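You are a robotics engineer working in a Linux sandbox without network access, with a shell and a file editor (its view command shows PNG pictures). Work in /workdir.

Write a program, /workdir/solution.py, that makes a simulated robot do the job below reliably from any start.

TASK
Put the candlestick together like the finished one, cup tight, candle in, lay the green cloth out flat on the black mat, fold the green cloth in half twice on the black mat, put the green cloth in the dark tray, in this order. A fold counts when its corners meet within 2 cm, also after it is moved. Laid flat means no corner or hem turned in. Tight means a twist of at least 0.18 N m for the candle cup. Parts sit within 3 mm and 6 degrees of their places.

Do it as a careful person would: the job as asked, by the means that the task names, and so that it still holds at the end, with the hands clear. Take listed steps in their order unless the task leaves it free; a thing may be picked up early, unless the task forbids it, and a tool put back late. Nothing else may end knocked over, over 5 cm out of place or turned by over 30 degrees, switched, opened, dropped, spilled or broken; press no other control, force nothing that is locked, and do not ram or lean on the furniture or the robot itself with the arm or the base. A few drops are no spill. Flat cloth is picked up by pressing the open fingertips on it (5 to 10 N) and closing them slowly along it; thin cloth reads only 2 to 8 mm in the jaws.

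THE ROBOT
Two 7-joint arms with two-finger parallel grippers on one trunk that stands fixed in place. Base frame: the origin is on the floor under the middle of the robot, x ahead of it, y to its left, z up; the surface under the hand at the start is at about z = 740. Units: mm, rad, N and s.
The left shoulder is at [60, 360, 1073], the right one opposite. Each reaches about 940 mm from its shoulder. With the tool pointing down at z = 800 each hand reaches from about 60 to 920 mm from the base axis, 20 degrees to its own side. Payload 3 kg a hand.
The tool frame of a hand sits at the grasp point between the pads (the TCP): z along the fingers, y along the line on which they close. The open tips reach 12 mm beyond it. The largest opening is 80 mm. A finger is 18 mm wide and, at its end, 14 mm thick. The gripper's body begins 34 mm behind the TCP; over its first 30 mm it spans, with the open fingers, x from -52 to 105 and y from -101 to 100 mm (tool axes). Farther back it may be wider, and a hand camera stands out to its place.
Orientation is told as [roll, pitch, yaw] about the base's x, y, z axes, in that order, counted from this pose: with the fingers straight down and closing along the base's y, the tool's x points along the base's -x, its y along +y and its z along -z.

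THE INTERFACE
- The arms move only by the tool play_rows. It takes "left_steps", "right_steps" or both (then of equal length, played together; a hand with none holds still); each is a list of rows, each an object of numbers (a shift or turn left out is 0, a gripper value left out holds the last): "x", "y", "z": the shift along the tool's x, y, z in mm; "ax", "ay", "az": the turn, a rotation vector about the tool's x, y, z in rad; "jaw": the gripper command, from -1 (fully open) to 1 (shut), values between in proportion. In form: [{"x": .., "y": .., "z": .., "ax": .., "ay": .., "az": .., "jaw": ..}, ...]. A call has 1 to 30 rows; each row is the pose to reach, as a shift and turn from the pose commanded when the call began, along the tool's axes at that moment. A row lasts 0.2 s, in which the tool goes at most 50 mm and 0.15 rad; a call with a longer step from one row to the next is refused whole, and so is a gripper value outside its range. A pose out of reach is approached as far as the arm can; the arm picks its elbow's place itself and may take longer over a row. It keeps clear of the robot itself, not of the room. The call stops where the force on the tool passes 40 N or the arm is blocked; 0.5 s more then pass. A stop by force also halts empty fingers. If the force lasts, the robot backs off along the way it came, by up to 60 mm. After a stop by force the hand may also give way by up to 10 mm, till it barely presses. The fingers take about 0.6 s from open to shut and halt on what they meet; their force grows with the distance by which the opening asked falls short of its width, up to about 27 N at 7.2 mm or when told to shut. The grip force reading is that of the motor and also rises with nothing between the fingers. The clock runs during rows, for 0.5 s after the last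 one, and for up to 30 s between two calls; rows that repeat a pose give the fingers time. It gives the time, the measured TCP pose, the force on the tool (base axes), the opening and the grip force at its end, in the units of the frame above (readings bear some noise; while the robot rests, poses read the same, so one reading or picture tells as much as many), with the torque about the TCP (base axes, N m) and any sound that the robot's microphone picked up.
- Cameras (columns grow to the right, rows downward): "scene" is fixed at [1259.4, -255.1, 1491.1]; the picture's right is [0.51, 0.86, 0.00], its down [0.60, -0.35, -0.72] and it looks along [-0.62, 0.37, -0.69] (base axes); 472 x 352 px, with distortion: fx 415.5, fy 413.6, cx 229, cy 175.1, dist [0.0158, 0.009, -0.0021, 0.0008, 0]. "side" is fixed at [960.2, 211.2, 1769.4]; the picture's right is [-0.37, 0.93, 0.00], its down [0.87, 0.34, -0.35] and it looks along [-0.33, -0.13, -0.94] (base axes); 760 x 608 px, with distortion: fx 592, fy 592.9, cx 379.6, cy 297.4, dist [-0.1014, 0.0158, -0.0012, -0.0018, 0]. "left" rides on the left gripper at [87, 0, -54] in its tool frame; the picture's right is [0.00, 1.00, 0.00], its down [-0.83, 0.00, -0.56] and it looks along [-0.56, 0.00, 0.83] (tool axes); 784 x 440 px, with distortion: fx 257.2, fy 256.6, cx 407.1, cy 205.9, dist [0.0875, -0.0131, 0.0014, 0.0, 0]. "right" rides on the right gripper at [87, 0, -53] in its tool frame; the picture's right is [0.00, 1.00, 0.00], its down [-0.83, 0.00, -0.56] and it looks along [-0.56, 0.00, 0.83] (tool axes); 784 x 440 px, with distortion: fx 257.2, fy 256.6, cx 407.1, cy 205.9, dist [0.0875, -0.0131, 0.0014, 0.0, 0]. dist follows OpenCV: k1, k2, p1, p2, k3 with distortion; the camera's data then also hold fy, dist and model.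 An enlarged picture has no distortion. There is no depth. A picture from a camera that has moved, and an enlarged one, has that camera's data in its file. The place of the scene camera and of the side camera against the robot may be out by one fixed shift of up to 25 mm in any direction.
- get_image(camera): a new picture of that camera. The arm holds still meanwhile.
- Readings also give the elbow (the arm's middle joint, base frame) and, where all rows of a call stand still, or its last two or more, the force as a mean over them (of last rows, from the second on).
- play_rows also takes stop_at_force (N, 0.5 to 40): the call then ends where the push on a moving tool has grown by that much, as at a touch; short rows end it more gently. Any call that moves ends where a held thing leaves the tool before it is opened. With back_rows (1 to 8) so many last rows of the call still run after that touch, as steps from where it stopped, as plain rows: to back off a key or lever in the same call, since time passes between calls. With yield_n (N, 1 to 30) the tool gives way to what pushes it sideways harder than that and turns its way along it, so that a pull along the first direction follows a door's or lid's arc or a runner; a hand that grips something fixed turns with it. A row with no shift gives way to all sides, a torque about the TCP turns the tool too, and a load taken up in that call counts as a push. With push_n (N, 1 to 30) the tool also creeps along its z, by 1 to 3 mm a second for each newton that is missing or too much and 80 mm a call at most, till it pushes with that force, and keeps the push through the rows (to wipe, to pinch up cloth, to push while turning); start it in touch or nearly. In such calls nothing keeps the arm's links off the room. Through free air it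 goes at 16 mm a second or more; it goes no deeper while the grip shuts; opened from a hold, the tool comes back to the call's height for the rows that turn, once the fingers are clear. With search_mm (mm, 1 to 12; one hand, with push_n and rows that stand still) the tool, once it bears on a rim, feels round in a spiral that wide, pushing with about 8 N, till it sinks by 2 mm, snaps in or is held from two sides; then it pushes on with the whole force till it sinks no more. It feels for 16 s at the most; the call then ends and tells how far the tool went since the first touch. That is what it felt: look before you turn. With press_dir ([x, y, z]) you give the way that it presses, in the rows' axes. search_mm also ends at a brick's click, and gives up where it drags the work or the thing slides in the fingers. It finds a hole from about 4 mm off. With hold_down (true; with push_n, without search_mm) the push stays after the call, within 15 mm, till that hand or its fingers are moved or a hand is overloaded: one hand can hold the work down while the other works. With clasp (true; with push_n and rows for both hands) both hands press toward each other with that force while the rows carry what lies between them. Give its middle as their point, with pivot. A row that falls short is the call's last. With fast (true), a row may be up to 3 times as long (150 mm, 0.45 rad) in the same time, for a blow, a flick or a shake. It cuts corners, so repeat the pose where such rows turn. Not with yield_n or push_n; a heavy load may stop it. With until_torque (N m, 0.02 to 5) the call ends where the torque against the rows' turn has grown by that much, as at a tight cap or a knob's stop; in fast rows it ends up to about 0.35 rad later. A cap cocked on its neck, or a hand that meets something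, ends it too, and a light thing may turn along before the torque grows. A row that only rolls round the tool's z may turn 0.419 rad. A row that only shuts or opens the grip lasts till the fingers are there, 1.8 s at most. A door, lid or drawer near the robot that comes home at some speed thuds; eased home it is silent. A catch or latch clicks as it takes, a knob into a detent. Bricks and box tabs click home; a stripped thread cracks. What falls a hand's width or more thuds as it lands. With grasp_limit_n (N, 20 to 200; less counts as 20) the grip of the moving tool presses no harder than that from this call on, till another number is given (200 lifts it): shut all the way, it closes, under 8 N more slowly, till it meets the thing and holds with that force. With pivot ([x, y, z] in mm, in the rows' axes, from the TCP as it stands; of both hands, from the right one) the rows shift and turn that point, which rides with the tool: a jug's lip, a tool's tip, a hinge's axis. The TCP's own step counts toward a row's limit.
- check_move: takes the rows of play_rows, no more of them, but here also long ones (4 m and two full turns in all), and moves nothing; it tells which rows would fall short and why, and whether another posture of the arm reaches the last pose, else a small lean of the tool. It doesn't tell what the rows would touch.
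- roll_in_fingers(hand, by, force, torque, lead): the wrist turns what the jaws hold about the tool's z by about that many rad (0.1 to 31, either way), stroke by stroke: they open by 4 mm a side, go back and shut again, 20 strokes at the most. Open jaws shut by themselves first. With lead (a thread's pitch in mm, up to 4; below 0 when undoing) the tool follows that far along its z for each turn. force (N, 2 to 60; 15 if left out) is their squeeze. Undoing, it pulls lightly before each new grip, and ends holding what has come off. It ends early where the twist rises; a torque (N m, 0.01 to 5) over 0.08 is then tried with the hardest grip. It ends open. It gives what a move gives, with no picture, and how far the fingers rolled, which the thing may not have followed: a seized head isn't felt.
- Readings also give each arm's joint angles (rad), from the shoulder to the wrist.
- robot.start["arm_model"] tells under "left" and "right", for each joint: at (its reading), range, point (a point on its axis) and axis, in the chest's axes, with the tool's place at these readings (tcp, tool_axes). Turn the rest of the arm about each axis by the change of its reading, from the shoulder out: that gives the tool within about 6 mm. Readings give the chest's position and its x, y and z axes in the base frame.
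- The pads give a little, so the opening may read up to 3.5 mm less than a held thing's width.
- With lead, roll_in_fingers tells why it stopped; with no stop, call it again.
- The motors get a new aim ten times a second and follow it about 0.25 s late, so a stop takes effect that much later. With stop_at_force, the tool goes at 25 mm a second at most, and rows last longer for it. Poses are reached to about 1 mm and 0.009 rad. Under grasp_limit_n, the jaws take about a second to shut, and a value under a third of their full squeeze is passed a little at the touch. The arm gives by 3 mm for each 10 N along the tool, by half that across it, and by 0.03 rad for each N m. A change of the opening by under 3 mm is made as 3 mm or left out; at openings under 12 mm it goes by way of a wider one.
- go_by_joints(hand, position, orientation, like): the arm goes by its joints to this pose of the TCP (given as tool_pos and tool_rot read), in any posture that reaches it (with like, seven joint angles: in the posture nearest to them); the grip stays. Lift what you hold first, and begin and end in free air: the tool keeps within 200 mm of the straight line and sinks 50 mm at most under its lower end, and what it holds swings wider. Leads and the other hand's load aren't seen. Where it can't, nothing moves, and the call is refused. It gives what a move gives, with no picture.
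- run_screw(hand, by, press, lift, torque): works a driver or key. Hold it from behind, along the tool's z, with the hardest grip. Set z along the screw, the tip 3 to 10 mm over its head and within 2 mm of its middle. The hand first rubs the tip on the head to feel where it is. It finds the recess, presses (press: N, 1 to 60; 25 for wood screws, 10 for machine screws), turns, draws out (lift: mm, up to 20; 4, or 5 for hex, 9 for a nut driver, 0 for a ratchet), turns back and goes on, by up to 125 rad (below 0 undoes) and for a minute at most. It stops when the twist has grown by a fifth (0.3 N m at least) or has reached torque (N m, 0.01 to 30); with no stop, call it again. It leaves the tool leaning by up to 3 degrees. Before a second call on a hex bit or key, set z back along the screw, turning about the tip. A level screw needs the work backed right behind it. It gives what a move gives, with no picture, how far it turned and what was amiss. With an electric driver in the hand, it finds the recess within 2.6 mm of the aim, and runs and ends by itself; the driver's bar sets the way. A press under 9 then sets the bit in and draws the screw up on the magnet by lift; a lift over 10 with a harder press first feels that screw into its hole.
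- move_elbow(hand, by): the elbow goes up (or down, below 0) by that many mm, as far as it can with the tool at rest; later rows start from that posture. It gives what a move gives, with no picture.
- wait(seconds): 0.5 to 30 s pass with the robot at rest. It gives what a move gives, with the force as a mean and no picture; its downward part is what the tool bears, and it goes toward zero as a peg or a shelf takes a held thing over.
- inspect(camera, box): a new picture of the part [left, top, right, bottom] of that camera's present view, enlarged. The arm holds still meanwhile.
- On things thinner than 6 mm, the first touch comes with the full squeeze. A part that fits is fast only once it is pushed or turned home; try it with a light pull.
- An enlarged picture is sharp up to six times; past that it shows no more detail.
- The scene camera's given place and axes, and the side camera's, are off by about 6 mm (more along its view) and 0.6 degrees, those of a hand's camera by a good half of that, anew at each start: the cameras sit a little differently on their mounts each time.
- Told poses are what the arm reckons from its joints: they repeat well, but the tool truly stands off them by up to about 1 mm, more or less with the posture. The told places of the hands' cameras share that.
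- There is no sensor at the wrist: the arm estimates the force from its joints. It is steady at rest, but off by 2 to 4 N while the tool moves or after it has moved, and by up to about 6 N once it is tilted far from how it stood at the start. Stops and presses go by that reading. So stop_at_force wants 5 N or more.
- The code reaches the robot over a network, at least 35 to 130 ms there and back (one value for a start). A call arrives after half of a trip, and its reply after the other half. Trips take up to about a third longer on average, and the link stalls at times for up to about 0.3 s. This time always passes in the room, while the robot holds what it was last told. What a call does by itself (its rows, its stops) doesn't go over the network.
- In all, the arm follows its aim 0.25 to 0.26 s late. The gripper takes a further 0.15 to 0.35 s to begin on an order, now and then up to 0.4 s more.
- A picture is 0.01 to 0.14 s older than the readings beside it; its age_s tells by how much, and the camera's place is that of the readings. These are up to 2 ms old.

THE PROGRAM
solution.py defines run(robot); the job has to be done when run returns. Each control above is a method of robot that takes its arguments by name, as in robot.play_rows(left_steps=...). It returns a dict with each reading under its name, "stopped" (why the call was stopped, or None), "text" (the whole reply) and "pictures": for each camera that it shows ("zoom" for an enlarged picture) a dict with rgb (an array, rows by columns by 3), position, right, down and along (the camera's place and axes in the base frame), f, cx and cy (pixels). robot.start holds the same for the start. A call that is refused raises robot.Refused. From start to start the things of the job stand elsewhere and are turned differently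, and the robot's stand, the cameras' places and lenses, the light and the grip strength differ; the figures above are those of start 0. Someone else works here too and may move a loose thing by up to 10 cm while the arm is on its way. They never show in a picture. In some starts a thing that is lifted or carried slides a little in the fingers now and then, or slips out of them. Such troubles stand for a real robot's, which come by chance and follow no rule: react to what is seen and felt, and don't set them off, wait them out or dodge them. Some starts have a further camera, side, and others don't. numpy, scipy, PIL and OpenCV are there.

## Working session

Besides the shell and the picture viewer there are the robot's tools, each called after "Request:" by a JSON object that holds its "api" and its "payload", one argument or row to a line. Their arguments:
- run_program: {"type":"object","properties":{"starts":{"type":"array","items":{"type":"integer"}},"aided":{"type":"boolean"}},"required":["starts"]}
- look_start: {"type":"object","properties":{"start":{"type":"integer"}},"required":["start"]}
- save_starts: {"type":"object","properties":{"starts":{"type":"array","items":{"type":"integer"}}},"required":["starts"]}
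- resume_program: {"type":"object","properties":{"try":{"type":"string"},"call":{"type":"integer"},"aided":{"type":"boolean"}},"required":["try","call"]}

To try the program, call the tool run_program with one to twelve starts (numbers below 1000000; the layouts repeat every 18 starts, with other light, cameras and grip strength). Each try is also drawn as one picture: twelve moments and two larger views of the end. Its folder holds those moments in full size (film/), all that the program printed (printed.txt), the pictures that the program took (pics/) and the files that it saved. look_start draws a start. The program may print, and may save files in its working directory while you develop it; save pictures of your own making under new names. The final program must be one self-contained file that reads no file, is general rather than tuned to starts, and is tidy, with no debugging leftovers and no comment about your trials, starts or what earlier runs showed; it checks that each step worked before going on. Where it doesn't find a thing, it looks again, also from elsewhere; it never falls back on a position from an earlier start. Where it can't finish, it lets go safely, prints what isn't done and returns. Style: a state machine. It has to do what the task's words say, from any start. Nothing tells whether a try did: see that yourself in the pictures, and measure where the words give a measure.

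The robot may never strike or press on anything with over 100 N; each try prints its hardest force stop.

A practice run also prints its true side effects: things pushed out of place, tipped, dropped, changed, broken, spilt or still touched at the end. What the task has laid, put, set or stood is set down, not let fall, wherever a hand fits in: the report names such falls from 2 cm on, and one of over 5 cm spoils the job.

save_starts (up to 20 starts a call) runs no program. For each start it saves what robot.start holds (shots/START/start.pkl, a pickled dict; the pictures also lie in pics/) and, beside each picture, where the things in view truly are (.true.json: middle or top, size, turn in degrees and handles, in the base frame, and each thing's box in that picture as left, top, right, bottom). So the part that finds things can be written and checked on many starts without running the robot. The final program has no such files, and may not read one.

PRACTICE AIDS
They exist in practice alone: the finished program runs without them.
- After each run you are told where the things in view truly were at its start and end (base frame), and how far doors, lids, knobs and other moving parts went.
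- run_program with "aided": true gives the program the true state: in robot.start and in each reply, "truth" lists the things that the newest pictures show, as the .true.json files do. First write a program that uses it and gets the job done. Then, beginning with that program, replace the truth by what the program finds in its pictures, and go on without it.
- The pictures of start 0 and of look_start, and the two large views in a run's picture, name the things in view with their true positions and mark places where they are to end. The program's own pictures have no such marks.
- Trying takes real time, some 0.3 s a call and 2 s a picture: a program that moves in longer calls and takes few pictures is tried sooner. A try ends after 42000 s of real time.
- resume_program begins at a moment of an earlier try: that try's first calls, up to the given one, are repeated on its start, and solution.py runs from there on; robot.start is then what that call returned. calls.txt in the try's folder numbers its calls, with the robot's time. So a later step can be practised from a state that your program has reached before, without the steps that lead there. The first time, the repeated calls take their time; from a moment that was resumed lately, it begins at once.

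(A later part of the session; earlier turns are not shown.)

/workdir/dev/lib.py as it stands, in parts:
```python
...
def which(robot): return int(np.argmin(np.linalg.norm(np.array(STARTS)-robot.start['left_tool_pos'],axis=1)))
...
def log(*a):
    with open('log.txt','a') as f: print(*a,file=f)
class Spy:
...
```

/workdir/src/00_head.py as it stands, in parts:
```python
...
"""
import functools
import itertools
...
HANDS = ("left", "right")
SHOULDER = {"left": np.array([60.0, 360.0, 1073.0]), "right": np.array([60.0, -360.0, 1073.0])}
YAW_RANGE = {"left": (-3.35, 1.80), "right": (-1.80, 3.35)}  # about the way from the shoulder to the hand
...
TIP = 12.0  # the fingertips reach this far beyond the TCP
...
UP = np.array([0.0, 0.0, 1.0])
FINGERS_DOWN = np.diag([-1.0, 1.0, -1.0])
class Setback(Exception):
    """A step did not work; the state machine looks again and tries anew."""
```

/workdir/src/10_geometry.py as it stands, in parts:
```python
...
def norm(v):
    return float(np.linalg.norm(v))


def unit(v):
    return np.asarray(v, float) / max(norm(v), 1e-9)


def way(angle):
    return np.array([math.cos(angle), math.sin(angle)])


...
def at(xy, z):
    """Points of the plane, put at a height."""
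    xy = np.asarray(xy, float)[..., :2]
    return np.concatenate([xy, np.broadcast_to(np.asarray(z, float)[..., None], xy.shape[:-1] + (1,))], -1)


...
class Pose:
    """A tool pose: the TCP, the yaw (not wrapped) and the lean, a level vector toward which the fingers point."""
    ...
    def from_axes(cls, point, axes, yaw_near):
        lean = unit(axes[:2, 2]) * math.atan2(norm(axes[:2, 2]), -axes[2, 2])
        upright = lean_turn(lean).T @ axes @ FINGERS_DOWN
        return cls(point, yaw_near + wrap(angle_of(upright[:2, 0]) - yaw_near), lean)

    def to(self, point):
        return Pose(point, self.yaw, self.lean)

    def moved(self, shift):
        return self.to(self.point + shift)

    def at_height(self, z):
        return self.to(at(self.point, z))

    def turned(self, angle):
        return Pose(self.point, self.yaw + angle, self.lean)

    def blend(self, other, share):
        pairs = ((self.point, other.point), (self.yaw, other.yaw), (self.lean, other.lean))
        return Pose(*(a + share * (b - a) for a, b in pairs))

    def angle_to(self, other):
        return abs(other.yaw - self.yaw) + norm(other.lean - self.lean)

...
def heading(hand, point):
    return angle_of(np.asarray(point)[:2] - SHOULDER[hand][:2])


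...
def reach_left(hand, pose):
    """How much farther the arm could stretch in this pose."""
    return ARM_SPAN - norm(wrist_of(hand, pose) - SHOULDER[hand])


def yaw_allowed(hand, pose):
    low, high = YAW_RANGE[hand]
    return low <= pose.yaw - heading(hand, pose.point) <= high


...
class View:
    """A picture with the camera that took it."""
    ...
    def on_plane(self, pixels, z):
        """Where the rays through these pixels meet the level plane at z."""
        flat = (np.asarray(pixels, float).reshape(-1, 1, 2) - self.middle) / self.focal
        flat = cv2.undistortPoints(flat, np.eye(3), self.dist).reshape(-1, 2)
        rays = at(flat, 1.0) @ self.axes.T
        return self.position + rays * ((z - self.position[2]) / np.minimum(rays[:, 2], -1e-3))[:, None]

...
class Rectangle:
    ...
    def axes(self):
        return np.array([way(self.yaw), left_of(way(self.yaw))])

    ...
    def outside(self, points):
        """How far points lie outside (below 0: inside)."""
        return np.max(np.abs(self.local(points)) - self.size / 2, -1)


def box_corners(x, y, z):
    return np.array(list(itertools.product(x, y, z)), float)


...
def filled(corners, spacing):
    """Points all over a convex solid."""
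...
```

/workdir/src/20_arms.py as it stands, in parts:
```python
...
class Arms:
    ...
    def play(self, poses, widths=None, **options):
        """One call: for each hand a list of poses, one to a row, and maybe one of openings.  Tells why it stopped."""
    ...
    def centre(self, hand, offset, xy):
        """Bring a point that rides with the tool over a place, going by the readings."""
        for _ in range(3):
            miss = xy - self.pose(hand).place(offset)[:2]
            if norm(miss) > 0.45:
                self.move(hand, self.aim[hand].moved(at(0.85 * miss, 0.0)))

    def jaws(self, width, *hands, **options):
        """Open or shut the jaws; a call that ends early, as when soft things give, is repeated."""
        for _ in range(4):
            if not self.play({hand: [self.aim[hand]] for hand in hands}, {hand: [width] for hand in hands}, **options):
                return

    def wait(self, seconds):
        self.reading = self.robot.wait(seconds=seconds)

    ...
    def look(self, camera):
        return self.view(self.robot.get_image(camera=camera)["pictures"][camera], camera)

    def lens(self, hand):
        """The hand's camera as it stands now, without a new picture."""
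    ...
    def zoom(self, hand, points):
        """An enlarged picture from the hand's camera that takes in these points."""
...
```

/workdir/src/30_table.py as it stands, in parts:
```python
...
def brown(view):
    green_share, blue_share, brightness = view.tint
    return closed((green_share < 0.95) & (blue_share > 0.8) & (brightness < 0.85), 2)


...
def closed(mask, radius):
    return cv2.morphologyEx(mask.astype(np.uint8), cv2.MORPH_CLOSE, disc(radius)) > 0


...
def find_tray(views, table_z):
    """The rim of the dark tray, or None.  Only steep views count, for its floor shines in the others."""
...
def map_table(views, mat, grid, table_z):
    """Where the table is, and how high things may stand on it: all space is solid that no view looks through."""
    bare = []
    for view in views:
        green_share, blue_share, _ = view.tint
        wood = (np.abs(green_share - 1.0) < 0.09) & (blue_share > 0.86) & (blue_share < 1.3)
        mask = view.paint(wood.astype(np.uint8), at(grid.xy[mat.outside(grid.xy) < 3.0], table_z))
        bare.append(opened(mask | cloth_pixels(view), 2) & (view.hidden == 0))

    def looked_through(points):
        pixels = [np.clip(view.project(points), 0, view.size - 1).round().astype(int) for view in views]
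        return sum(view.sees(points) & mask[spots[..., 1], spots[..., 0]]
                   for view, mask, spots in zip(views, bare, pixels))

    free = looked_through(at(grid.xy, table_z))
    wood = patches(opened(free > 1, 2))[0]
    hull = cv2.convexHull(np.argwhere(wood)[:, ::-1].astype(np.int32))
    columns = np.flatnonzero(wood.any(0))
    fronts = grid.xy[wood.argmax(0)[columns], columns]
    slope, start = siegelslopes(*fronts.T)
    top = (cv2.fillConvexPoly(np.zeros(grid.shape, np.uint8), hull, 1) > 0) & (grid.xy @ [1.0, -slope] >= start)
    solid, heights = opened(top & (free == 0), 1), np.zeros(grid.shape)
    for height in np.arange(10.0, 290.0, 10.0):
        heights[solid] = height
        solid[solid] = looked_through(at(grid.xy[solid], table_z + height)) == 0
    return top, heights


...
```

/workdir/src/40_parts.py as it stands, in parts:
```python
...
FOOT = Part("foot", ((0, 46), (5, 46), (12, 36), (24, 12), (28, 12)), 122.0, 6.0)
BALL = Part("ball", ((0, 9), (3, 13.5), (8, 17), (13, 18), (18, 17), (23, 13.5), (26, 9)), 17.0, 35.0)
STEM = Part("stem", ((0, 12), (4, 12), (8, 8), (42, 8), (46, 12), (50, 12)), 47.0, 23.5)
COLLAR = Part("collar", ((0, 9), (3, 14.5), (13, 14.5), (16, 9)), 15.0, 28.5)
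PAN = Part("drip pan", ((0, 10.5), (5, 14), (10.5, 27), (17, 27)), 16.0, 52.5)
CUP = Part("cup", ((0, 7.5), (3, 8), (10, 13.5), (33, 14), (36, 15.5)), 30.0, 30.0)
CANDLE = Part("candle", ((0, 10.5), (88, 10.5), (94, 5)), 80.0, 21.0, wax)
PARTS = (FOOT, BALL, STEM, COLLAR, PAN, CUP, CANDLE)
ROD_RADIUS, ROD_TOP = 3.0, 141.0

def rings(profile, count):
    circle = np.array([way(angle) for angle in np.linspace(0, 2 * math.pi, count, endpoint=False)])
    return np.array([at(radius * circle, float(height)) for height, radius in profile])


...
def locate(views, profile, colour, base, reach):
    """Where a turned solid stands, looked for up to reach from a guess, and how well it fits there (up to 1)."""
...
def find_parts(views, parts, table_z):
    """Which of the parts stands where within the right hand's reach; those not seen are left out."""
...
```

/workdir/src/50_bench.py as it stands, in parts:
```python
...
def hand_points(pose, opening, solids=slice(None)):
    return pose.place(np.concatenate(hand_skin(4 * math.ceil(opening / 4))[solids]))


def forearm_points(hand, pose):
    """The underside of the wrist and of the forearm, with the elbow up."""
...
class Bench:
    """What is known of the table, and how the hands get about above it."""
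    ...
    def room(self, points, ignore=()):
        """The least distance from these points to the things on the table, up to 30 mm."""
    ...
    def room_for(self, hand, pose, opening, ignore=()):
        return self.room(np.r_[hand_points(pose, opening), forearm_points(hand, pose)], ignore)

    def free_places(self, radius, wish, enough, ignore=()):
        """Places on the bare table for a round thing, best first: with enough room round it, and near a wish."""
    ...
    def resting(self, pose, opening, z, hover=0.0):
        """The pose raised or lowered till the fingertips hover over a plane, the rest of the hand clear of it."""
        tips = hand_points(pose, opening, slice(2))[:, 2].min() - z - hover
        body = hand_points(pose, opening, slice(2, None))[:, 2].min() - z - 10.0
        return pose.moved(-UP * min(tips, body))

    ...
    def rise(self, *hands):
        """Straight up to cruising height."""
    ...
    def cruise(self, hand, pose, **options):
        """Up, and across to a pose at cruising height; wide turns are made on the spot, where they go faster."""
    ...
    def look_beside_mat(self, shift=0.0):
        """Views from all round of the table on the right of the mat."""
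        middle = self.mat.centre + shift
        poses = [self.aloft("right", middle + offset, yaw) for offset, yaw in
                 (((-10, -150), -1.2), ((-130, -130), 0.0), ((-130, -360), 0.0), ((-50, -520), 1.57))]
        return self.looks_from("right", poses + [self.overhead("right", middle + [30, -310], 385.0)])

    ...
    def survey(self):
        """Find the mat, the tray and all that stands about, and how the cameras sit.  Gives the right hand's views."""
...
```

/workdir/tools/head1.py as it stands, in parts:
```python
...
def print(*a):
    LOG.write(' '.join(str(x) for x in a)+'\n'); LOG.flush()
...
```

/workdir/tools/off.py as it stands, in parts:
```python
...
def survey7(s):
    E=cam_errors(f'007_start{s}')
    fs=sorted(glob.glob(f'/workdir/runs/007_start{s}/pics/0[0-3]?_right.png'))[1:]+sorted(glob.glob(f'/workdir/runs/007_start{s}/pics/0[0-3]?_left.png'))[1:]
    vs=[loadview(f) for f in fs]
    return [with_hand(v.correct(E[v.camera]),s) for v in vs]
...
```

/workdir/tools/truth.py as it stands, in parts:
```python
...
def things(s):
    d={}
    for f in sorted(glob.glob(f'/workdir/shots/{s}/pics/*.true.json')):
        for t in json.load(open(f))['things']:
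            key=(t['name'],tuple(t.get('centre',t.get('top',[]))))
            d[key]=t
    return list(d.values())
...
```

View /workdir/view/a.png

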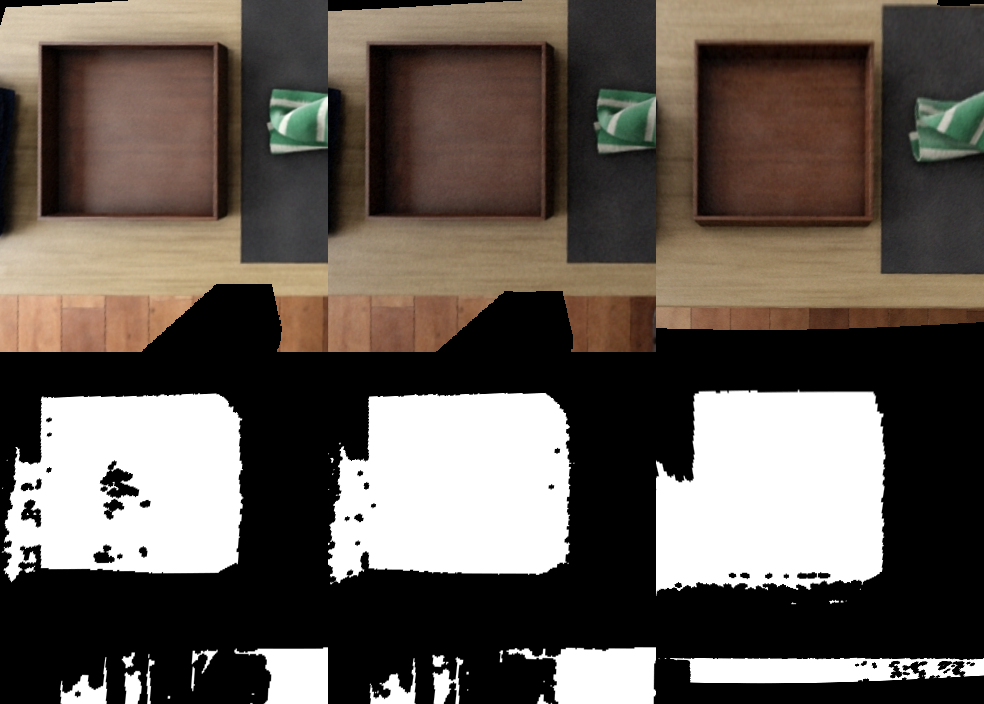

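```bash
cd /workdir && python - <<'E'
s=open('src/30_table.py').read()
s=s.replace('''    green_share, blue_share, brightness = view.tint
    return closed((green_share < 0.95) & (blue_share > 0.8) & (brightness < 0.85), 2)
''','''    green_share, blue_share, _ = view.tint
    return closed((green_share < 1.0) & (blue_share > 1.15 * green_share), 2)
''')
open('src/30_table.py','w').write(s)
E
cat > /tmp/a.py <<'E'
exec(open('/workdir/tools/off.py').read())
for s in range(12):
    vs=survey7(s); use=vs[:8]+vs[9:]
    print(s,find_tray(use,740.))
E
python /tmp/a.py | cut -c1-200
cat > src/60_candlestick.py <<'E'
# ---------------------------------------------------------------------------------------------------------------
# The candlestick
# ---------------------------------------------------------------------------------------------------------------

@dataclass
class Grasp:
    pose: Pose
    opening: float
    room: float

    @property
    def upright(self):
        return norm(self.pose.lean) < 1e-6


class CandlestickWork:
    """Stands the foot clear of the mat and builds on it, all with the right hand."""

    SEAT = {BALL: 28.0, STEM: 54.0, COLLAR: 104.0, PAN: 120.0, CUP: 131.0, CANDLE: 146.0}  # over the table
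    LOOK = 215.0  # the TCP's height over the table when it locates a part
    PALM = 31.0  # the rod may reach this far into the hand
    SCREW_PUSH = 18.0
    SCREW_TORQUE = 0.3
    SCREW_ROW = 0.3

    def __init__(self, bench):
        self.bench, self.arms = bench, bench.arms
        self.places = {}  # of the foot and the loose parts
        self.stack = []  # what is on the foot
        self.held = None
        self.offset = np.zeros(3)  # of the held part's base, in the tool frame
        self.width = 0.0

    @property
    def hand(self):
        return self.arms.aim["right"]

    def move(self, *poses, **options):
        if self.arms.move("right", *poses, **options):
            raise Setback("the hand was stopped" if self.held is None or self.holds()
                          else "the " + self.held.name + " slipped out of the fingers")

    def holds(self):
        return abs(self.arms.width("right") - self.width) < 2.5

    # Where the parts are -----------------------------------------------------------------------------------------

    def profile(self, part):
        """The foot's outline takes in the brass that is on it."""
        on_top = [upper for upper in self.stack if part is FOOT and upper.colour is brass]
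        steps = list(part.profile)
        for upper in on_top:
            steps += [(self.SEAT[upper] + height, radius) for height, radius in upper.profile
                      if self.SEAT[upper] + height >= steps[-1][0] and (self.SEAT[upper] + height, radius) != steps[-1]]
        return tuple(steps)

    def note(self, part, place):
        self.places[part] = np.array(place[:2])
        rises = list(zip(self.profile(part), self.profile(part)[1:]))
        cylinders = [(max(low[1], high[1]), high[0]) for low, high in rises]
        if part is FOOT:
            cylinders.append((CANDLE.radius, self.SEAT[CANDLE] + WICK_TOP) if CANDLE in self.stack else (ROD_RADIUS, ROD_TOP))
        if part is CANDLE:
            cylinders.append((2.0, WICK_TOP))
        outer = [(radius, top) for radius, top in cylinders
                 if not any(wider >= radius and taller > top for wider, taller in cylinders)]
        self.bench.standing[part.name] = [(self.places[part], radius, top) for radius, top in outer]

    def forget(self, part):
        self.places.pop(part, None)
        self.bench.standing.pop(part.name, None)

    def find(self):
        """Look for the foot and the loose parts, also from other places if need be."""
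        wanted = {dataclasses.replace(part, profile=self.profile(part)): part for part in PARTS if part not in self.stack}
        for shift in ((0.0, 0.0), (0.0, 130.0)):
            found = find_parts(self.bench.look_beside_mat(shift), list(wanted), self.bench.table_z)
            for shape, place in found.items():
                self.note(wanted[shape], place)
            if len(found) == len(wanted):
                return
        raise Setback("not seen standing: " + ", ".join(shape.name for shape in wanted if shape not in found))

    def sight(self, part, reach):
        """Locate a part in an enlarged picture from where the hand is.  Tells how far off it was."""
        base = at(self.places[part], self.bench.table_z)
        profile = self.profile(part)
        frame = [(height, radius + reach + 5.0) for height, radius in profile]
        view = self.arms.zoom("right", base + rings(frame, 12))
        found, fit = locate([view], profile, part.colour, base, reach)
        if fit < 0.45:
            raise Setback("the " + part.name + " is not where it was")
        self.note(part, found)
        return norm(found - base)

    def sight_from_above(self, part, pose):
        for _ in range(3):
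            shift = at(self.places[part], 0.0)
            self.travel(pose)
            if self.sight(part, 14.0) < 5.0:
                return
            pose = pose.moved(at(self.places[part], 0.0) - shift)
        raise Setback("the " + part.name + " does not stay in its place")

    def true_up_camera(self):
        """Seen from opposite sides the foot must be in one place: that tells the camera's error at this range."""
        views = []
        here = Pose(at(self.places[FOOT], self.bench.table_z + self.LOOK), self.hand.yaw)
        for pose in (here, max((here.turned(turn) for turn in (-math.pi, math.pi, -2.5, 2.5)),
                               key=lambda pose: yaw_allowed("right", pose))):
            self.sight_from_above(FOOT, pose)
            views.append((self.places[FOOT], self.arms.pose("right").axes))
        (first, first_axes), (second, second_axes) = views
        error = np.linalg.solve((first_axes - second_axes)[:2, :2], first - second)
        if norm(error) < 3.0:
            shift = at(second_axes[:2, :2] @ error, 0.0)
            self.arms.camera_error["right"][:3] -= self.arms.lens("right").told_axes.T @ shift
            self.note(FOOT, second - shift[:2])

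    # Moving the parts --------------------------------------------------------------------------------------------

    def travel(self, goal, opening=None):
        """Up, across and down to a pose, no higher than is needed to keep the hand and its load clear of things."""
        bench, start = self.bench, self.hand
        width = max(self.arms.width("right"), opening or 0.0)
        load = np.zeros((0, 3)) if self.held is None else rings(self.held.profile, 12).reshape(-1, 3) * [1, -1, -1] + self.offset
        count = math.ceil(max(norm((goal.point - start.point)[:2]) / 25.0, start.angle_to(goal) / 0.25)) + 1
        level = max(start.point[2], goal.point[2])
        for z in [*np.arange(level, bench.table_z + bench.CRUISE, 25.0), max(level, bench.table_z + bench.CRUISE)]:
            across = [start.blend(goal, share).at_height(z) for share in np.linspace(0.0, 1.0, count + 1)]
            if all(bench.room(np.r_[hand_points(pose, width), forearm_points("right", pose), pose.place(load)]) >= 12.0
                   for pose in across):
                break
        first, last = start.at_height(z), goal.at_height(z)
        turn = last.yaw - first.yaw
        path = [first, last, goal]
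        if abs(turn) > 0.6 and norm(last.point - first.point) < 8.0:
            path.insert(1, first.turned(turn))
        moves = [pose for before, pose in zip([start] + path, path) if norm(pose.point - before.point) + pose.angle_to(before) > 1e-3]
        if moves:
            self.move(*moves, step=40.0 if self.held is None else 32.0, width=opening)

    def grasp_at(self, part, place, ignore=()):
        """The best grasp of a part standing at a place: upright if the arm reaches that far, with room all round."""
        bench = self.bench
        point, out = at(place, bench.table_z + part.grip), heading("right", place)
        poses = [Pose(point, out + turn) for turn in np.arange(*YAW_RANGE["right"], 0.17)]
        if reach_left("right", poses[0]) < 6.0:
            poses = []
            for turn, spare in itertools.product((math.pi, math.pi - 0.25, math.pi + 0.2), (10.0, 4.0, 0.0)):
                for tilt in np.arange(0.1, 0.82, 0.05):
                    pose = Pose(point - at(4.0 * tilt * way(out + turn - math.pi), 0.0), out + turn, tilt * way(out + turn - math.pi))
                    pose = pose.at_height(max(point[2], bench.resting(pose, 40.0, bench.table_z, 2.0).point[2] - 0.0))
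                    if reach_left("right", pose) >= spare:
                        poses.append(pose)
                        break
        options = [Grasp(pose, opening, bench.room_for("right", pose, opening, (part.name, *ignore)))
                   for pose in poses for opening in (part.width + 20.0, part.width + 12.0)]
        if not options:
            raise Setback("the " + part.name + " is out of reach")
        return max(options, key=lambda grasp: min(grasp.room, 14.0) + 0.2 * grasp.opening
                   - 0.8 * abs(grasp.pose.yaw - self.hand.yaw) + 0.3 * min(reach_left("right", grasp.pose), 10.0))

    def pick(self, part):
        """Look at the part from above and once more from close by, then take it."""
        arms, bench = self.arms, self.bench
        grasp = self.grasp_at(part, self.places[part])
        before = self.places[part]
        self.arms.jaws(grasp.opening, "right")
        self.sight_from_above(part, grasp.pose.at_height(bench.table_z + self.LOOK))
        place = self.places[part]
        grasp = (self.grasp_at(part, place) if norm(place - before) > 3.0
                 else dataclasses.replace(grasp, pose=grasp.pose.moved(at(place - before, 0.0))))
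        if grasp.room < 2.0:
            raise Setback("there is no room to grasp the " + part.name)
        top = {FOOT: ROD_TOP, CANDLE: WICK_TOP}.get(part, part.height)
        self.travel(grasp.pose.at_height(bench.table_z + max(self.hand.point[2] - bench.table_z, 0.0)), grasp.opening)
        self.move(grasp.pose.at_height(bench.table_z + top + TIP + 12.0))
        if self.sight(part, 6.0) > 3.5:
            raise Setback("the " + part.name + " was moved")
        self.move(grasp.pose, step=5.0, stop_at_force=9.0)
        base = at(place, bench.table_z)
        if grasp.upright:
            arms.centre("right", np.zeros(3), place)
        arms.jaws(0.0, "right", grasp_limit_n=200.0)
        self.width = arms.width("right")
        if abs(self.width - part.width) > 3.5:
            self.let_go(grasp.opening)
            raise Setback("the fingers missed the " + part.name)
        pose = arms.pose("right")
        base -= pose.axes[:, 1] * (pose.axes[:, 1] @ (at(base, pose.point[2]) - pose.point))
        self.held, self.offset = part, pose.axes.T @ (base - pose.point)
        self.forget(part)
        self.move(self.hand.moved(UP * 12.0), step=12.0)
        return grasp

    def over(self, place, height):
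        """The pose, turned as the hand is now, that has the held part's base at a place and height."""
        return self.hand.to(at(place, self.bench.table_z + height) - self.hand.axes @ self.offset)

    def let_go(self, opening):
        self.arms.jaws(opening, "right")
        self.held = None
        self.arms.move("right", self.hand.moved(UP * 30.0), step=15.0)
        self.move(self.hand.at_height(max(self.hand.point[2] + 20.0, self.bench.table_z + self.LOOK)))

    def set_down(self, suits=lambda place: True, wish=None, enough=45.0):
        """Stand the held part on the table where it can be grasped from straight above."""
        part, bench = self.held, self.bench
        shoulder = SHOULDER["right"][:2]
        wish = shoulder + 700.0 * unit(self.hand.point[:2] - shoulder) if wish is None else wish
        opening = part.width + 16.0
        places = [place for place in bench.free_places(part.radius, wish, enough)
                  if 480.0 < norm(place - shoulder) < 775.0 and suits(place)]
        for place in places[:600:6]:
            if bench.room_for("right", self.over(place, 0.0), opening) >= 10.0 and self.grasp_at(part, place).room >= 10.0:
                break
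        else:
            raise Setback("there is no free place for the " + part.name)
        self.travel(self.over(place, 12.0))
        self.arms.move("right", self.over(place, 3.0), step=5.0, stop_at_force=9.0)
        self.arms.move("right", self.over(place, -1.5), step=1.5, stop_at_force=6.0)
        place = self.arms.pose("right").place(self.offset)
        self.note(part, place)
        self.let_go(opening)

    def take(self, part):
        """Get a part into the upright hand; far parts are fetched nearer first, and what is in the way is moved."""
        if self.grasp_at(part, self.places[part]).room < 4.0:
            others = [other for other in self.places if other not in (part, FOOT)]
            other = max(others, key=lambda other: self.grasp_at(part, self.places[part], (other.name,)).room, default=None)
            if other:
                self.pick(other)
                self.set_down(lambda place: norm(place - self.places[part]) > 130.0)
        if not self.pick(part).upright:
            self.set_down()
            self.pick(part)

    def put_back(self):
        """After a setback: what the hand still holds is stood on the table."""
        if self.held and self.holds():
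            self.move(self.hand.at_height(self.bench.table_z + self.bench.CRUISE), step=20.0)
            self.set_down()
        self.held = None
        self.bench.rise("right")

    # Building ----------------------------------------------------------------------------------------------------

    def stand_foot(self):
        """Carry the foot to where the finished candlestick is not in the way of the work on the mat."""
        bench = self.bench

        def suits(place):
            return (bench.mat.outside(place) > 230.0 and place[1] < bench.mat.centre[1]
                    and all(bench.room_for("right", Pose(at(place, bench.table_z + 140.0), yaw), 50.0, (FOOT.name,)) >= 15.0
                            for yaw in np.arange(0.0, 6.2, 0.7)))

        self.take(FOOT)
        self.set_down(suits, bench.mat.centre + [-150.0, -480.0], 20.0)
        self.true_up_camera()

    def bottom(self):
        """How high the held part's base is over the table."""
        return self.arms.pose("right").place(self.offset)[2] - self.bench.table_z

    def lower(self, entry, end):
        """Lower the held part onto the rod or into the cup, feeling for the way in where it meets the rim."""
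        arms, bench = self.arms, self.bench
        height = max(self.LOOK - self.offset[2], entry + 20.0)
        self.sight_from_above(FOOT, self.over(self.places[FOOT], height))
        place = self.places[FOOT]
        self.move(self.over(place, entry + 10.0), step=30.0)
        arms.centre("right", self.offset, place)
        if self.sight(FOOT, 6.0) > 3.5:
            raise Setback("the foot was moved")
        self.note(FOOT, place)
        for _ in range(3):
            arms.move("right", self.hand.moved(UP * (end - self.bottom())), step=4.0, stop_at_force=7.0)
            if not self.holds():
                raise Setback("the " + self.held.name + " slipped out of the fingers")
            if self.bottom() < max(end + 2.0, entry - 11.0) or self.held is CUP and self.bottom() < entry - 3.5:
                return
            arms.play({"right": [self.hand] * 2}, push_n=8.0, search_mm=5.0)
        raise Setback("the " + self.held.name + " did not go in")

    def finish(self, part):
        self.stack.append(part)
        self.note(FOOT, self.places[FOOT])
        self.let_go(min(part.width + 18.0, 80.0))

    def thread(self, part):
        """Slide a part down the rod as far as the hand can follow it."""
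        self.take(part)
        self.lower(ROD_TOP, max(self.SEAT[part] - 2.0, ROD_TOP - self.PALM - self.offset[2]))
        self.finish(part)

    def screw_on_cup(self):
        """Turn the cup on in strokes, pressing so that the foot cannot turn along, till it is tight."""
        arms = self.arms
        self.take(CUP)
        low, high = heading("right", self.places[FOOT]) + np.array(YAW_RANGE["right"])
        self.travel(Pose(at(self.places[FOOT], self.bench.table_z + self.LOOK), high))
        self.lower(ROD_TOP, self.SEAT[CUP] - 2.0)
        self.stack.append(CUP)
        self.held = None
        for _ in range(9):
            arms.play({"right": [self.hand] * 4}, push_n=self.SCREW_PUSH)
            count = math.ceil((self.hand.yaw - low) / self.SCREW_ROW)
            rows = [self.hand.turned((low - self.hand.yaw) * (k + 1) / count) for k in range(count)]
            stopped = arms.play({"right": rows}, push_n=self.SCREW_PUSH, until_torque=self.SCREW_TORQUE)
            arms.wait(0.5)
            twist = arms.twist("right")
            arms.jaws(CUP.width + 12.0, "right")
            arms.wait(0.5)
            twist -= arms.twist("right")
            if stopped and abs(twist) > 0.22:
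                break
            grip = Pose(at(self.places[FOOT], self.bench.table_z + self.SEAT[CUP] + 1.5 + CUP.grip), high)
            self.move(self.hand.turned(high - self.hand.yaw), grip)
            arms.jaws(0.0, "right")
        self.note(FOOT, self.places[FOOT])
        self.let_go(CUP.width + 18.0)

    def put_in_candle(self):
        self.take(CANDLE)
        self.lower(self.SEAT[CUP] + CUP.height, self.SEAT[CANDLE] - 2.0)
        self.arms.play({"right": [self.hand] * 6}, push_n=15.0)
        self.finish(CANDLE)
E
sed -i 's/^ROD_RADIUS, ROD_TOP = 3.0, 141.0/ROD_RADIUS, ROD_TOP, WICK_TOP = 3.0, 141.0, 100.0/; s/((0, 7.5), (3, 8), (10, 13.5), (33, 14), (36, 15.5)), 30.0, 30.0/((0, 7.5), (3, 8), (10, 13.3), (33, 13.6), (36, 15)), 28.0, 29.0/' src/40_parts.py
sed -i 's/^import functools/import dataclasses\nimport functools/' src/00_head.py
```

```text
0 Rectangle(centre=array([753.75, 395.  ]), size=array([222.5, 230. ]), yaw=0.0)
1 Rectangle(centre=array([753.75, 395.  ]), size=array([222.5, 230. ]), yaw=0.0)
2 Rectangle(centre=array([753.75, 396.25]), size=array([222.5, 227.5]), yaw=0.0)
3 Rectangle(centre=array([753.75, 495.  ]), size=array([222.5, 230. ]), yaw=0.0)
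4 Rectangle(centre=array([753.75, 395.  ]), size=array([222.5, 230. ]), yaw=0.0)
5 Rectangle(centre=array([753.75, 393.75]), size=array([222.5, 232.5]), yaw=0.0)
6 Rectangle(centre=array([752.5 , 396.25]), size=array([220. , 227.5]), yaw=0.0)
7 Rectangle(centre=array([753.75, 396.25]), size=array([222.5, 232.5]), yaw=0.0)
8 Rectangle(centre=array([753.75, 396.25]), size=array([222.5, 232.5]), yaw=0.0)
9 Rectangle(centre=array([753.75, 395.  ]), size=array([222.5, 230. ]), yaw=0.0)
10 Rectangle(centre=array([753.75, 393.75]), size=array([222.5, 227.5]), yaw=0.0)
11 Rectangle(centre=array([753.75, 395.  ]), size=array([222.5, 230. ]), yaw=0.0)
```

```bash
cd /workdir && cat > tools/fake2.py <<'E'
exec(open('/workdir/tools/fake.py').read())
class Fake2(Fake):
    def __init__(s,k,move=None):
        super().__init__(k); T={t['name']:t for t in things(k) if 'centre' in t}; s.dy=100.*(k==3)
        s.at={p:at(T[NAMES[p.name]]['centre'][:2],740.) for p in PARTS}; s.hold=None; s.rolled=0; s.worst={}; s.moveit=move
        s.boxes=[((675,875),(-462,-358),(740,762),(150,100,60)),((694,706),(-449,-371),(762,790),(150,100,60)),((767,777),(-444,-376),(762,794),(150,40,40)),((840,860),(-392,-372),(762,1010),(140,85,50)),((840,860),(-448,-428),(762,1010),(140,85,50)),((674,698),(-760,-490),(740,762),(120,60,40)),((642,868),(287,513),(740,765),(95,62,55)),((1045,1065),(-50,-30),(740,986),(200,160,30))]
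        s.boxes=[(x,(y[0]+s.dy,y[1]+s.dy),z,c) for x,y,z,c in s.boxes]
        s.cam={}
        for h in HANDS:
            v=View(s.start['pictures'][h],h); A=Rotation.from_euler('xyz',s.start[h+'_tool_rot']).as_matrix()@FINGERS_DOWN
            s.cam[h]=(A.T@(v.told_position-s.start[h+'_tool_pos']),A.T@v.told_axes,v)
        s.r['text']=''
    def support(s,p):
        b=s.at[p]; f=s.at[FOOT]
        if p is not FOOT and norm(b[:2]-f[:2])<3: return 740+CandlestickWork.SEAT[p]+(3.5*(s.rolled<19) if p is CUP else 0)
        return 740.
    def play_rows(s,**k):
        rows=k.get('right_steps'); s.r=dict(s.r); stop=None
        if rows and 'left_steps' not in k:
            P0=s.P['right']; prev=P0
            for i,r in enumerate(rows):
                P=Pose.from_axes(P0.place([r[a] for a in 'xyz']),P0.axes@Rotation.from_rotvec([r[a] for a in('ax','ay','az')]).as_matrix(),prev.yaw)
                if 'until_torque' in k:
                    s.rolled+=prev.yaw-P.yaw
                    if s.rolled>19: stop='torque'
                prev=P; low=754-P.point[2] if P.point[1]>s.dy-90 else 0
                if s.hold: s.at[s.hold]=P.place(s.off); low=s.support(s.hold)-s.at[s.hold][2]
                if low>0.01:
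                    if 'stop_at_force' not in k and low>1: print('   RAM',low)
                    d=P0.axes.T@(UP*low); r=dict(r,**{a:r[a]+d[j] for j,a in enumerate('xyz')}); stop='force'
                    if s.hold: s.at[s.hold][2]+=low
                s.check(P)
                if stop: k['right_steps']=rows[:i]+[r]; break
            if 'jaw' in rows[-1]:
                w=40*(1-rows[-1]['jaw'])
                if w<1 and not s.hold:
                    for p,b in s.at.items():
                        if norm(b[:2]-P.point[:2])<6 and abs(P.point[2]-b[2]-p.grip)<5: s.hold=p; s.off=P.axes.T@(b-P.point)
                elif s.hold and w>s.hold.width+3: s.at[s.hold][2]=s.support(s.hold); s.hold=None
        s.held=s.hold.width if s.hold and rows else 0
        r=super().play_rows(**k); r['stopped']=stop; r['right_torque']=[0,0,0.35*(s.rolled>19 and s.hold is CUP)]; return r
    def check(s,P):
        pts=np.r_[hand_points(P,s.r['right_width']),forearm_points('right',P)]
        if s.hold: pts=np.r_[pts,s.at[s.hold]+rings(s.hold.profile,12).reshape(-1,3)]
        for i,(x,y,z,c) in enumerate(s.boxes):
            lo,hi=np.array([x,y,z]).T; d=np.linalg.norm(np.maximum(np.maximum(lo-pts,pts-hi),0),axis=1).min(); s.worst['box%d'%i]=min(d,s.worst.get('box%d'%i,99))
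        for p,b in s.at.items():
            if p is s.hold or norm(b[:2]-P.point[:2])<8: continue
            for R,H in ([(p.radius,p.height)] if p is not FOOT else [(46,8),(30,20),(3,141)]):
                d=np.hypot(np.maximum(np.linalg.norm(pts[:,:2]-b[:2],axis=1)-R,0),np.maximum(pts[:,2]-b[2]-H,0)).min(); s.worst[p.name]=min(d,s.worst.get(p.name,99))
    def render(s,h,box=None):
        o,A,v0=s.cam[h]; P=s.P[h]; A=P.axes@A
        c=dict(rgb=np.zeros((440,784,3),np.uint8),position=P.place(o),right=A[:,0],down=A[:,1],along=A[:,2],f=v0.focal[0],cx=v0.middle[0],cy=v0.middle[1])
        if box: k=784/(box[2]-box[0]); c.update(f=c['f']*k,cx=(c['cx']-box[0])*k,cy=(c['cy']-box[1])*k)
        v=View(c,h); im=v.rgb; yy,xx=np.mgrid[:440,:784]; G=v.on_plane(np.c_[xx.ravel(),yy.ravel()],740.).reshape(440,784,3); im[:]=(110,70,45)
        im[(G[...,0]>537)&(G[...,0]<1300)]=(140,120,90); G=v.on_plane(np.c_[xx.ravel(),yy.ravel()],741.).reshape(440,784,3); im[(np.abs(G[...,0]-760)<180)&(np.abs(G[...,1]-90-s.dy)<180)]=(55,55,58)
        items=[(filled(box_corners(x,y,z),30),col) for x,y,z,col in s.boxes]
        for p,b in s.at.items():
            R=rings(p.profile,40); items+=[(b+np.concatenate(q),(170,40,38) if p is CANDLE else (200,160,30)) for q in zip(R,R[1:])]
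        for pts,col in sorted(items,key=lambda i:-norm(i[0].mean(0)-v.position)):
            loc=(pts-v.position)@v.axes; pts=pts[loc[:,2]>15]
            if len(pts)>2:
                px=loc[loc[:,2]>15]; px=px[:,:2]/px[:,2:]*v.focal+v.middle; cv2.fillConvexPoly(im,cv2.convexHull(np.round(np.clip(px,-2e4,2e4)*16).astype(np.int32)),col,cv2.LINE_AA,4)
        c['rgb']=im; return c
    def get_image(s,camera): return dict(s.r,pictures={camera:s.render(camera)},text='')
    def inspect(s,camera,box):
        if s.moveit and s.hold is None and norm(s.at[s.moveit][:2]-s.P['right'].point[:2])<20: s.at[s.moveit]=s.at[s.moveit]+[-30,-28,0]; s.moveit=None
        return dict(s.r,pictures={'zoom':s.render(camera,box)},text='')
E
cat > dev/stick1.py <<'E'
NAMES={'foot':'candlestick foot','ball':'brass ball','stem':'brass stem','collar':'brass collar','drip pan':'drip pan','cup':'candle cup','candle':'red candle'}
def watch_stick(spy,w):
    global locate
    inner=locate
    def spied(views,profile,colour,base,reach):
        r=inner(views,profile,colour,base,reach)
        if len(views)==1: w.last=(r,base,reach)
        return r
    locate=spied
    sight=w.sight
    def s2(part,reach):
        try: return sight(part,reach)
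        finally:
            (b,f),g,_=w.last; t=spy.truth.get(NAMES[part.name],{})
            log('SIGHT',spy.n,part.name,len(w.stack),f'z{w.hand.point[2]:.0f} yaw{w.hand.yaw:.2f} fit {f:.2f} at {b[0]:.2f} {b[1]:.2f} moved {b[0]-g[0]:.2f} {b[1]-g[1]:.2f} truth',t.get('centre'),t.get('tilt'))
    w.sight=s2
    for n in ('pick','set_down','lower','true_up_camera','find'):
        def g(*a,n=n,f=getattr(w,n),**k):
            log('>',n,getattr(a[0],'name','') if a else ''); r=f(*a,**k)
            log('<',n,f't={spy.clock}',r and (r.pose.point,round(r.pose.yaw,2),r.pose.lean,r.opening,round(r.room,1),'w',w.width,'off',w.offset),round(w.bottom(),1) if n=='lower' else '',w.arms.camera_error['right']*[1,1,1,1e3,1e3,1e3] if n=='true_up_camera' else ''); return r
        setattr(w,n,g)
def build(spy,b,w):
    for p,place in b.survey().items(): w.note(p,place)
    log('mat',b.mat,{h:np.r_[e[:3],e[3:]*1000] for h,e in b.arms.camera_error.items()}); log('table',b.table_z,b.tray,'t',spy.clock)
    steps=[w.stand_foot]+[lambda p=p:w.thread(p) for p in (BALL,STEM,COLLAR,PAN)]+[w.screw_on_cup,w.put_in_candle]
    fails=0
    while steps and fails<4:
        try:
            if len(w.places)+len(w.stack)<7: w.find()
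            steps[0](); steps.pop(0)
        except Setback as e:
            fails+=1; log('SETBACK',e); print('SETBACK',e); w.put_back()
            try: w.find()
            except Setback as e: log('SETBACK',e); print('SETBACK',e)
    return not steps
def side_look(b,w):
    p=w.places[FOOT]; b.cruise('right',Pose(at(p+[60,230],1060),-1.85),width=80); b.arms.zoom('right',at(p,740)+rings([(0,60),(260,30)],8)); b.arms.look('right')
def run(robot):
    k=which(robot); spy=Spy(robot); b=Bench(spy); w=CandlestickWork(b); watch_stick(spy,w)
    w.SCREW_PUSH,w.SCREW_TORQUE,w.SCREW_ROW=[(18.,.3,.3),(12.,.25,.3),(18.,.25,.15)][k%3]
    try:
        build(spy,b,w); side_look(b,w); print('t',spy.clock)
    except Exception:
        log(_tb.format_exc()); print(_tb.format_exc()[-300:])
E
cat > /tmp/t5.py <<'E'
exec(open('/workdir/tools/fake2.py').read())
for d in 'lib stick1'.split(): exec(open(f'/workdir/dev/{d}.py').read())
import time
L0=locate
for k in map(int,sys.argv[1:]):
    if os.path.exists('log.txt'): os.remove('log.txt')
    locate=L0; r=Fake2(k%18,move=PARTS[k%7] if k>=18 else None); t=time.process_time(); run(r)
    print(k,'sim',round(r.t),'calls',r.n,'cpu',round(time.process_time()-t),'site',r.at[FOOT][:2],[round(b[2]-740) for b in r.at.values()],{a:round(b) for a,b in r.worst.items() if b<14},flush=True)
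E
mkdir -p /tmp/w && cd /tmp/w && python /tmp/t5.py 0; grep -v "^  #" log.txt | cut -c1-220
```

```text
   reach! right [ 772.5  104.3 1060.3] -1.57 [0.3 0.2] 11
   reach! right [ 772.6  104.3 1025.2] -1.57 [0.3 0.2] 9
   reach! right [772.6 104.3 990. ] -1.57 [0.2 0.2] 5
   reach! right [772.7 104.3 954.9] -1.57 [0.2 0.1] 0
   reach! right [772.7 104.3 919.8] -1.57 [0.2 0.1] -7
   reach! right [772.8 104.3 884.6] -1.57 [0.1 0.1] -15
   reach! right [772.8 104.2 849.5] -1.57 [0.1 0.1] -25
   reach! right [772.9 104.2 814.4] -1.57 [0. 0.] -36
   reach! right [773.  104.2 779.2] -1.57 [ 0. -0.] -49
   reach! right [773.  104.2 776.4] -1.57 [ 0. -0.] -49
   reach! right [773.  104.2 773.6] -1.57 [ 0. -0.] -49
   reach! right [773.  104.2 770.8] -1.57 [ 0. -0.] -50
   reach! right [773.  104.2 768. ] -1.57 [ 0. -0.] -50
   reach! right [773.  104.2 765.1] -1.57 [ 0. -0.] -50
   reach! right [773.  104.2 762.3] -1.57 [ 0. -0.] -51
   reach! right [773.  104.2 759.5] -1.57 [ 0. -0.] -51
   reach! right [773.  104.2 756.7] -1.57 [ 0. -0.] -51
   reach! right [773.  104.2 754. ] -1.57 [ 0. -0.] -52
   reach! right [767.3 100.5 794.8] -1.57 [ 0. -0.] -40
   reach! right [761.7  96.8 835.6] -1.57 [ 0. -0.] -31
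   reach! right [756.   93.1 876.4] -1.57 [ 0. -0.] -23
   reach! right [742.4  84.3 913.1] -1.57 [ 0. -0.] -9
   reach! right [728.9  75.5 949.8] -1.57 [ 0. -0.] 4
   reach! right [715.3  66.6 986.6] -1.57 [ 0. -0.] 15
   reach! right [ 701.7   57.8 1023.3] -1.57 [ 0. -0.] 23
   reach! right [ 688.1   49.  1060. ] -1.57 [ 0. -0.] 30
   reach! right [ 664.9 -159.4 1060. ] -1.85 [0. 0.] 136
t 0.0
0 sim 250 calls 160 cpu 40 site [ 605.  -389.5] [0, 28, 54, 104, 120, 131, 146] {'drip pan': 10, 'candle': 13}
mat Rectangle(centre=array([759.8,  90. ]), size=array([359.3, 359.2]), yaw=np.float64(-0.0006014976337004287)) {'left': array([ 0.4, -0.4, -0.6, -2.3, -0.7,  0.7]), 'right': array([-0.1, -1.1, -0.4, -2.1,  0.3,  0.5])}
table 740.0 Rectangle(centre=array([755. , 396.2]), size=array([225. , 232.5]), yaw=0.0) t 0.0
> pick foot
SIGHT 32 foot 0 z955 yaw1.51 fit 0.91 at 786.02 -171.53 moved 0.13 -0.52 truth None None
SIGHT 35 foot 0 z905 yaw1.51 fit 0.92 at 786.02 -171.70 moved 0.00 -0.17 truth None None
< pick t=0.0 (array([ 786. , -171.5,  862. ]), 1.51, array([0., 0.]), 26.0, 30.0, 'w', 6.0, 'off', array([  0.,   0., 122.]))  
> set_down 
< set_down t=0.0 None  
> true_up_camera 
SIGHT 45 foot 0 z955 yaw1.51 fit 0.91 at 605.00 -390.00 moved 0.00 0.00 truth None None
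SIGHT 48 foot 0 z955 yaw-1.63 fit 0.91 at 605.00 -388.96 moved 0.00 1.04 truth None None
< true_up_camera t=0.0 None  [-0.1 -0.7 -0.1 -2.1  0.3  0.5]
> pick ball
SIGHT 51 ball 0 z955 yaw-1.44 fit 0.95 at 637.04 -139.90 moved 0.26 0.00 truth None None
SIGHT 54 ball 0 z790 yaw-1.44 fit 0.97 at 636.87 -139.40 moved -0.17 0.50 truth None None
< pick t=0.0 (array([ 637. , -139.9,  757. ]), -1.44, array([0., 0.]), 55.0, 30.0, 'w', 35.0, 'off', array([-0., -0., 17.]))  
> lower 
SIGHT 59 foot 0 z955 yaw-1.44 fit 0.91 at 605.00 -389.48 moved 0.00 0.00 truth None None
SIGHT 61 foot 0 z908 yaw-1.44 fit 0.93 at 605.00 -389.31 moved 0.00 0.17 truth None None
< lower t=0.0 None 93.0 
> pick stem
SIGHT 68 stem 1 z955 yaw-1.43 fit 0.95 at 709.93 -230.78 moved 0.00 0.00 truth None None
SIGHT 70 stem 1 z814 yaw-1.43 fit 0.82 at 709.93 -230.45 moved 0.00 0.33 truth None None
< pick t=0.0 (array([ 709.9, -230.8,  787. ]), -1.43, array([0., 0.]), 43.5, 23.6, 'w', 23.5, 'off', array([-0., -0., 47.]))  
> lower 
SIGHT 75 foot 1 z955 yaw-1.43 fit 0.91 at 605.00 -389.48 moved 0.00 0.00 truth None None
SIGHT 77 foot 1 z938 yaw-1.43 fit 0.93 at 605.00 -389.48 moved 0.00 0.00 truth None None
< lower t=0.0 None 63.0 
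> pick candle
SIGHT 85 candle 2 z955 yaw3.03 fit 0.97 at 869.21 -249.98 moved 0.26 0.00 truth None None
SIGHT 88 candle 2 z864 yaw3.03 fit 0.97 at 869.38 -249.98 moved 0.17 0.00 truth None None
< pick t=0.0 (array([ 868.6, -249.9,  820. ]), 3.03, array([ 0.1, -0. ]), 41.0, 15.0, 'w', 21.0, 'off', array([-11.4,  -0. ,  79.2]))  
> set_down 
< set_down t=0.0 None  
> pick collar
SIGHT 100 collar 2 z955 yaw3.13 fit 0.93 at 877.00 -162.00 moved 0.00 0.00 truth None None
SIGHT 102 collar 2 z780 yaw3.13 fit 0.96 at 877.33 -162.00 moved 0.33 0.00 truth None None
< pick t=0.0 (array([ 875.6, -162. ,  756.7]), 3.13, array([ 0.3, -0. ]), 48.5, 30.0, 'w', 28.5, 'off', array([-4.4, -0. , 16.2]))  
> set_down 
< set_down t=0.0 None  
> pick collar
SIGHT 114 collar 2 z955 yaw2.92 fit 0.95 at 735.13 -150.00 moved 0.13 0.00 truth None None
SIGHT 117 collar 2 z780 yaw2.92 fit 0.96 at 735.46 -150.00 moved 0.33 0.00 truth None None
< pick t=0.0 (array([ 735.1, -150. ,  755. ]), 2.92, array([0., 0.]), 48.5, 19.9, 'w', 28.5, 'off', array([ 0.,  0., 15.]))  
> lower 
SIGHT 122 foot 2 z955 yaw2.92 fit 0.91 at 605.00 -389.48 moved 0.00 0.00 truth None None
SIGHT 124 foot 2 z906 yaw2.92 fit 0.89 at 605.17 -389.65 moved 0.17 -0.17 truth None None
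< lower t=0.0 None 104.0 
> pick drip pan
SIGHT 131 drip pan 3 z955 yaw2.85 fit 0.95 at 631.08 -229.06 moved 0.39 -0.26 truth None None
SIGHT 134 drip pan 3 z781 yaw2.85 fit 0.97 at 631.58 -229.06 moved 0.50 0.00 truth None None
< pick t=0.0 (array([ 631.1, -229.1,  756. ]), 2.85, array([0., 0.]), 72.5, 20.6, 'w', 52.5, 'off', array([ 0.,  0., 16.]))  
> lower 
SIGHT 139 foot 3 z955 yaw2.85 fit 0.89 at 605.00 -389.48 moved 0.00 0.00 truth None None
SIGHT 141 foot 3 z907 yaw2.85 fit 0.87 at 605.17 -389.48 moved 0.17 0.00 truth None None
< lower t=0.0 None 120.0 
> pick cup
SIGHT 148 cup 4 z955 yaw1.04 fit 0.92 at 700.86 -284.20 moved 1.43 -0.91 truth None None
SIGHT 151 cup 4 z800 yaw1.04 fit 0.93 at 700.69 -284.70 moved -0.17 -0.50 truth None None
< pick t=0.0 (array([ 700.9, -284.2,  768. ]), 1.04, array([0., 0.]), 49.0, 9.6, 'w', 29.0, 'off', array([ 0.,  0., 28.]))  
> lower 
SIGHT 156 foot 4 z955 yaw3.30 fit 0.88 at 605.13 -389.35 moved 0.13 0.13 truth None None
SIGHT 158 foot 4 z919 yaw3.30 fit 0.76 at 605.46 -389.35 moved 0.33 0.00 truth None None
< lower t=0.0 None 134.5 
> pick candle
SIGHT 194 candle 5 z955 yaw-0.46 fit 0.97 at 764.48 -254.87 moved -0.52 0.13 truth None None
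SIGHT 197 candle 5 z864 yaw-0.46 fit 0.97 at 764.31 -254.87 moved -0.17 0.00 truth None None
< pick t=0.0 (array([ 764.5, -254.9,  820. ]), -0.46, array([0., 0.]), 41.0, 30.0, 'w', 21.0, 'off', array([ 0.,  0., 80.]))  
> lower 
SIGHT 202 foot 5 z1007 yaw-0.46 fit 0.77 at 604.87 -389.35 moved -0.26 0.00 truth None None
SIGHT 204 foot 5 z997 yaw-0.46 fit 0.78 at 604.87 -389.35 moved 0.00 0.00 truth None None
< lower t=0.0 None 146.0 
```

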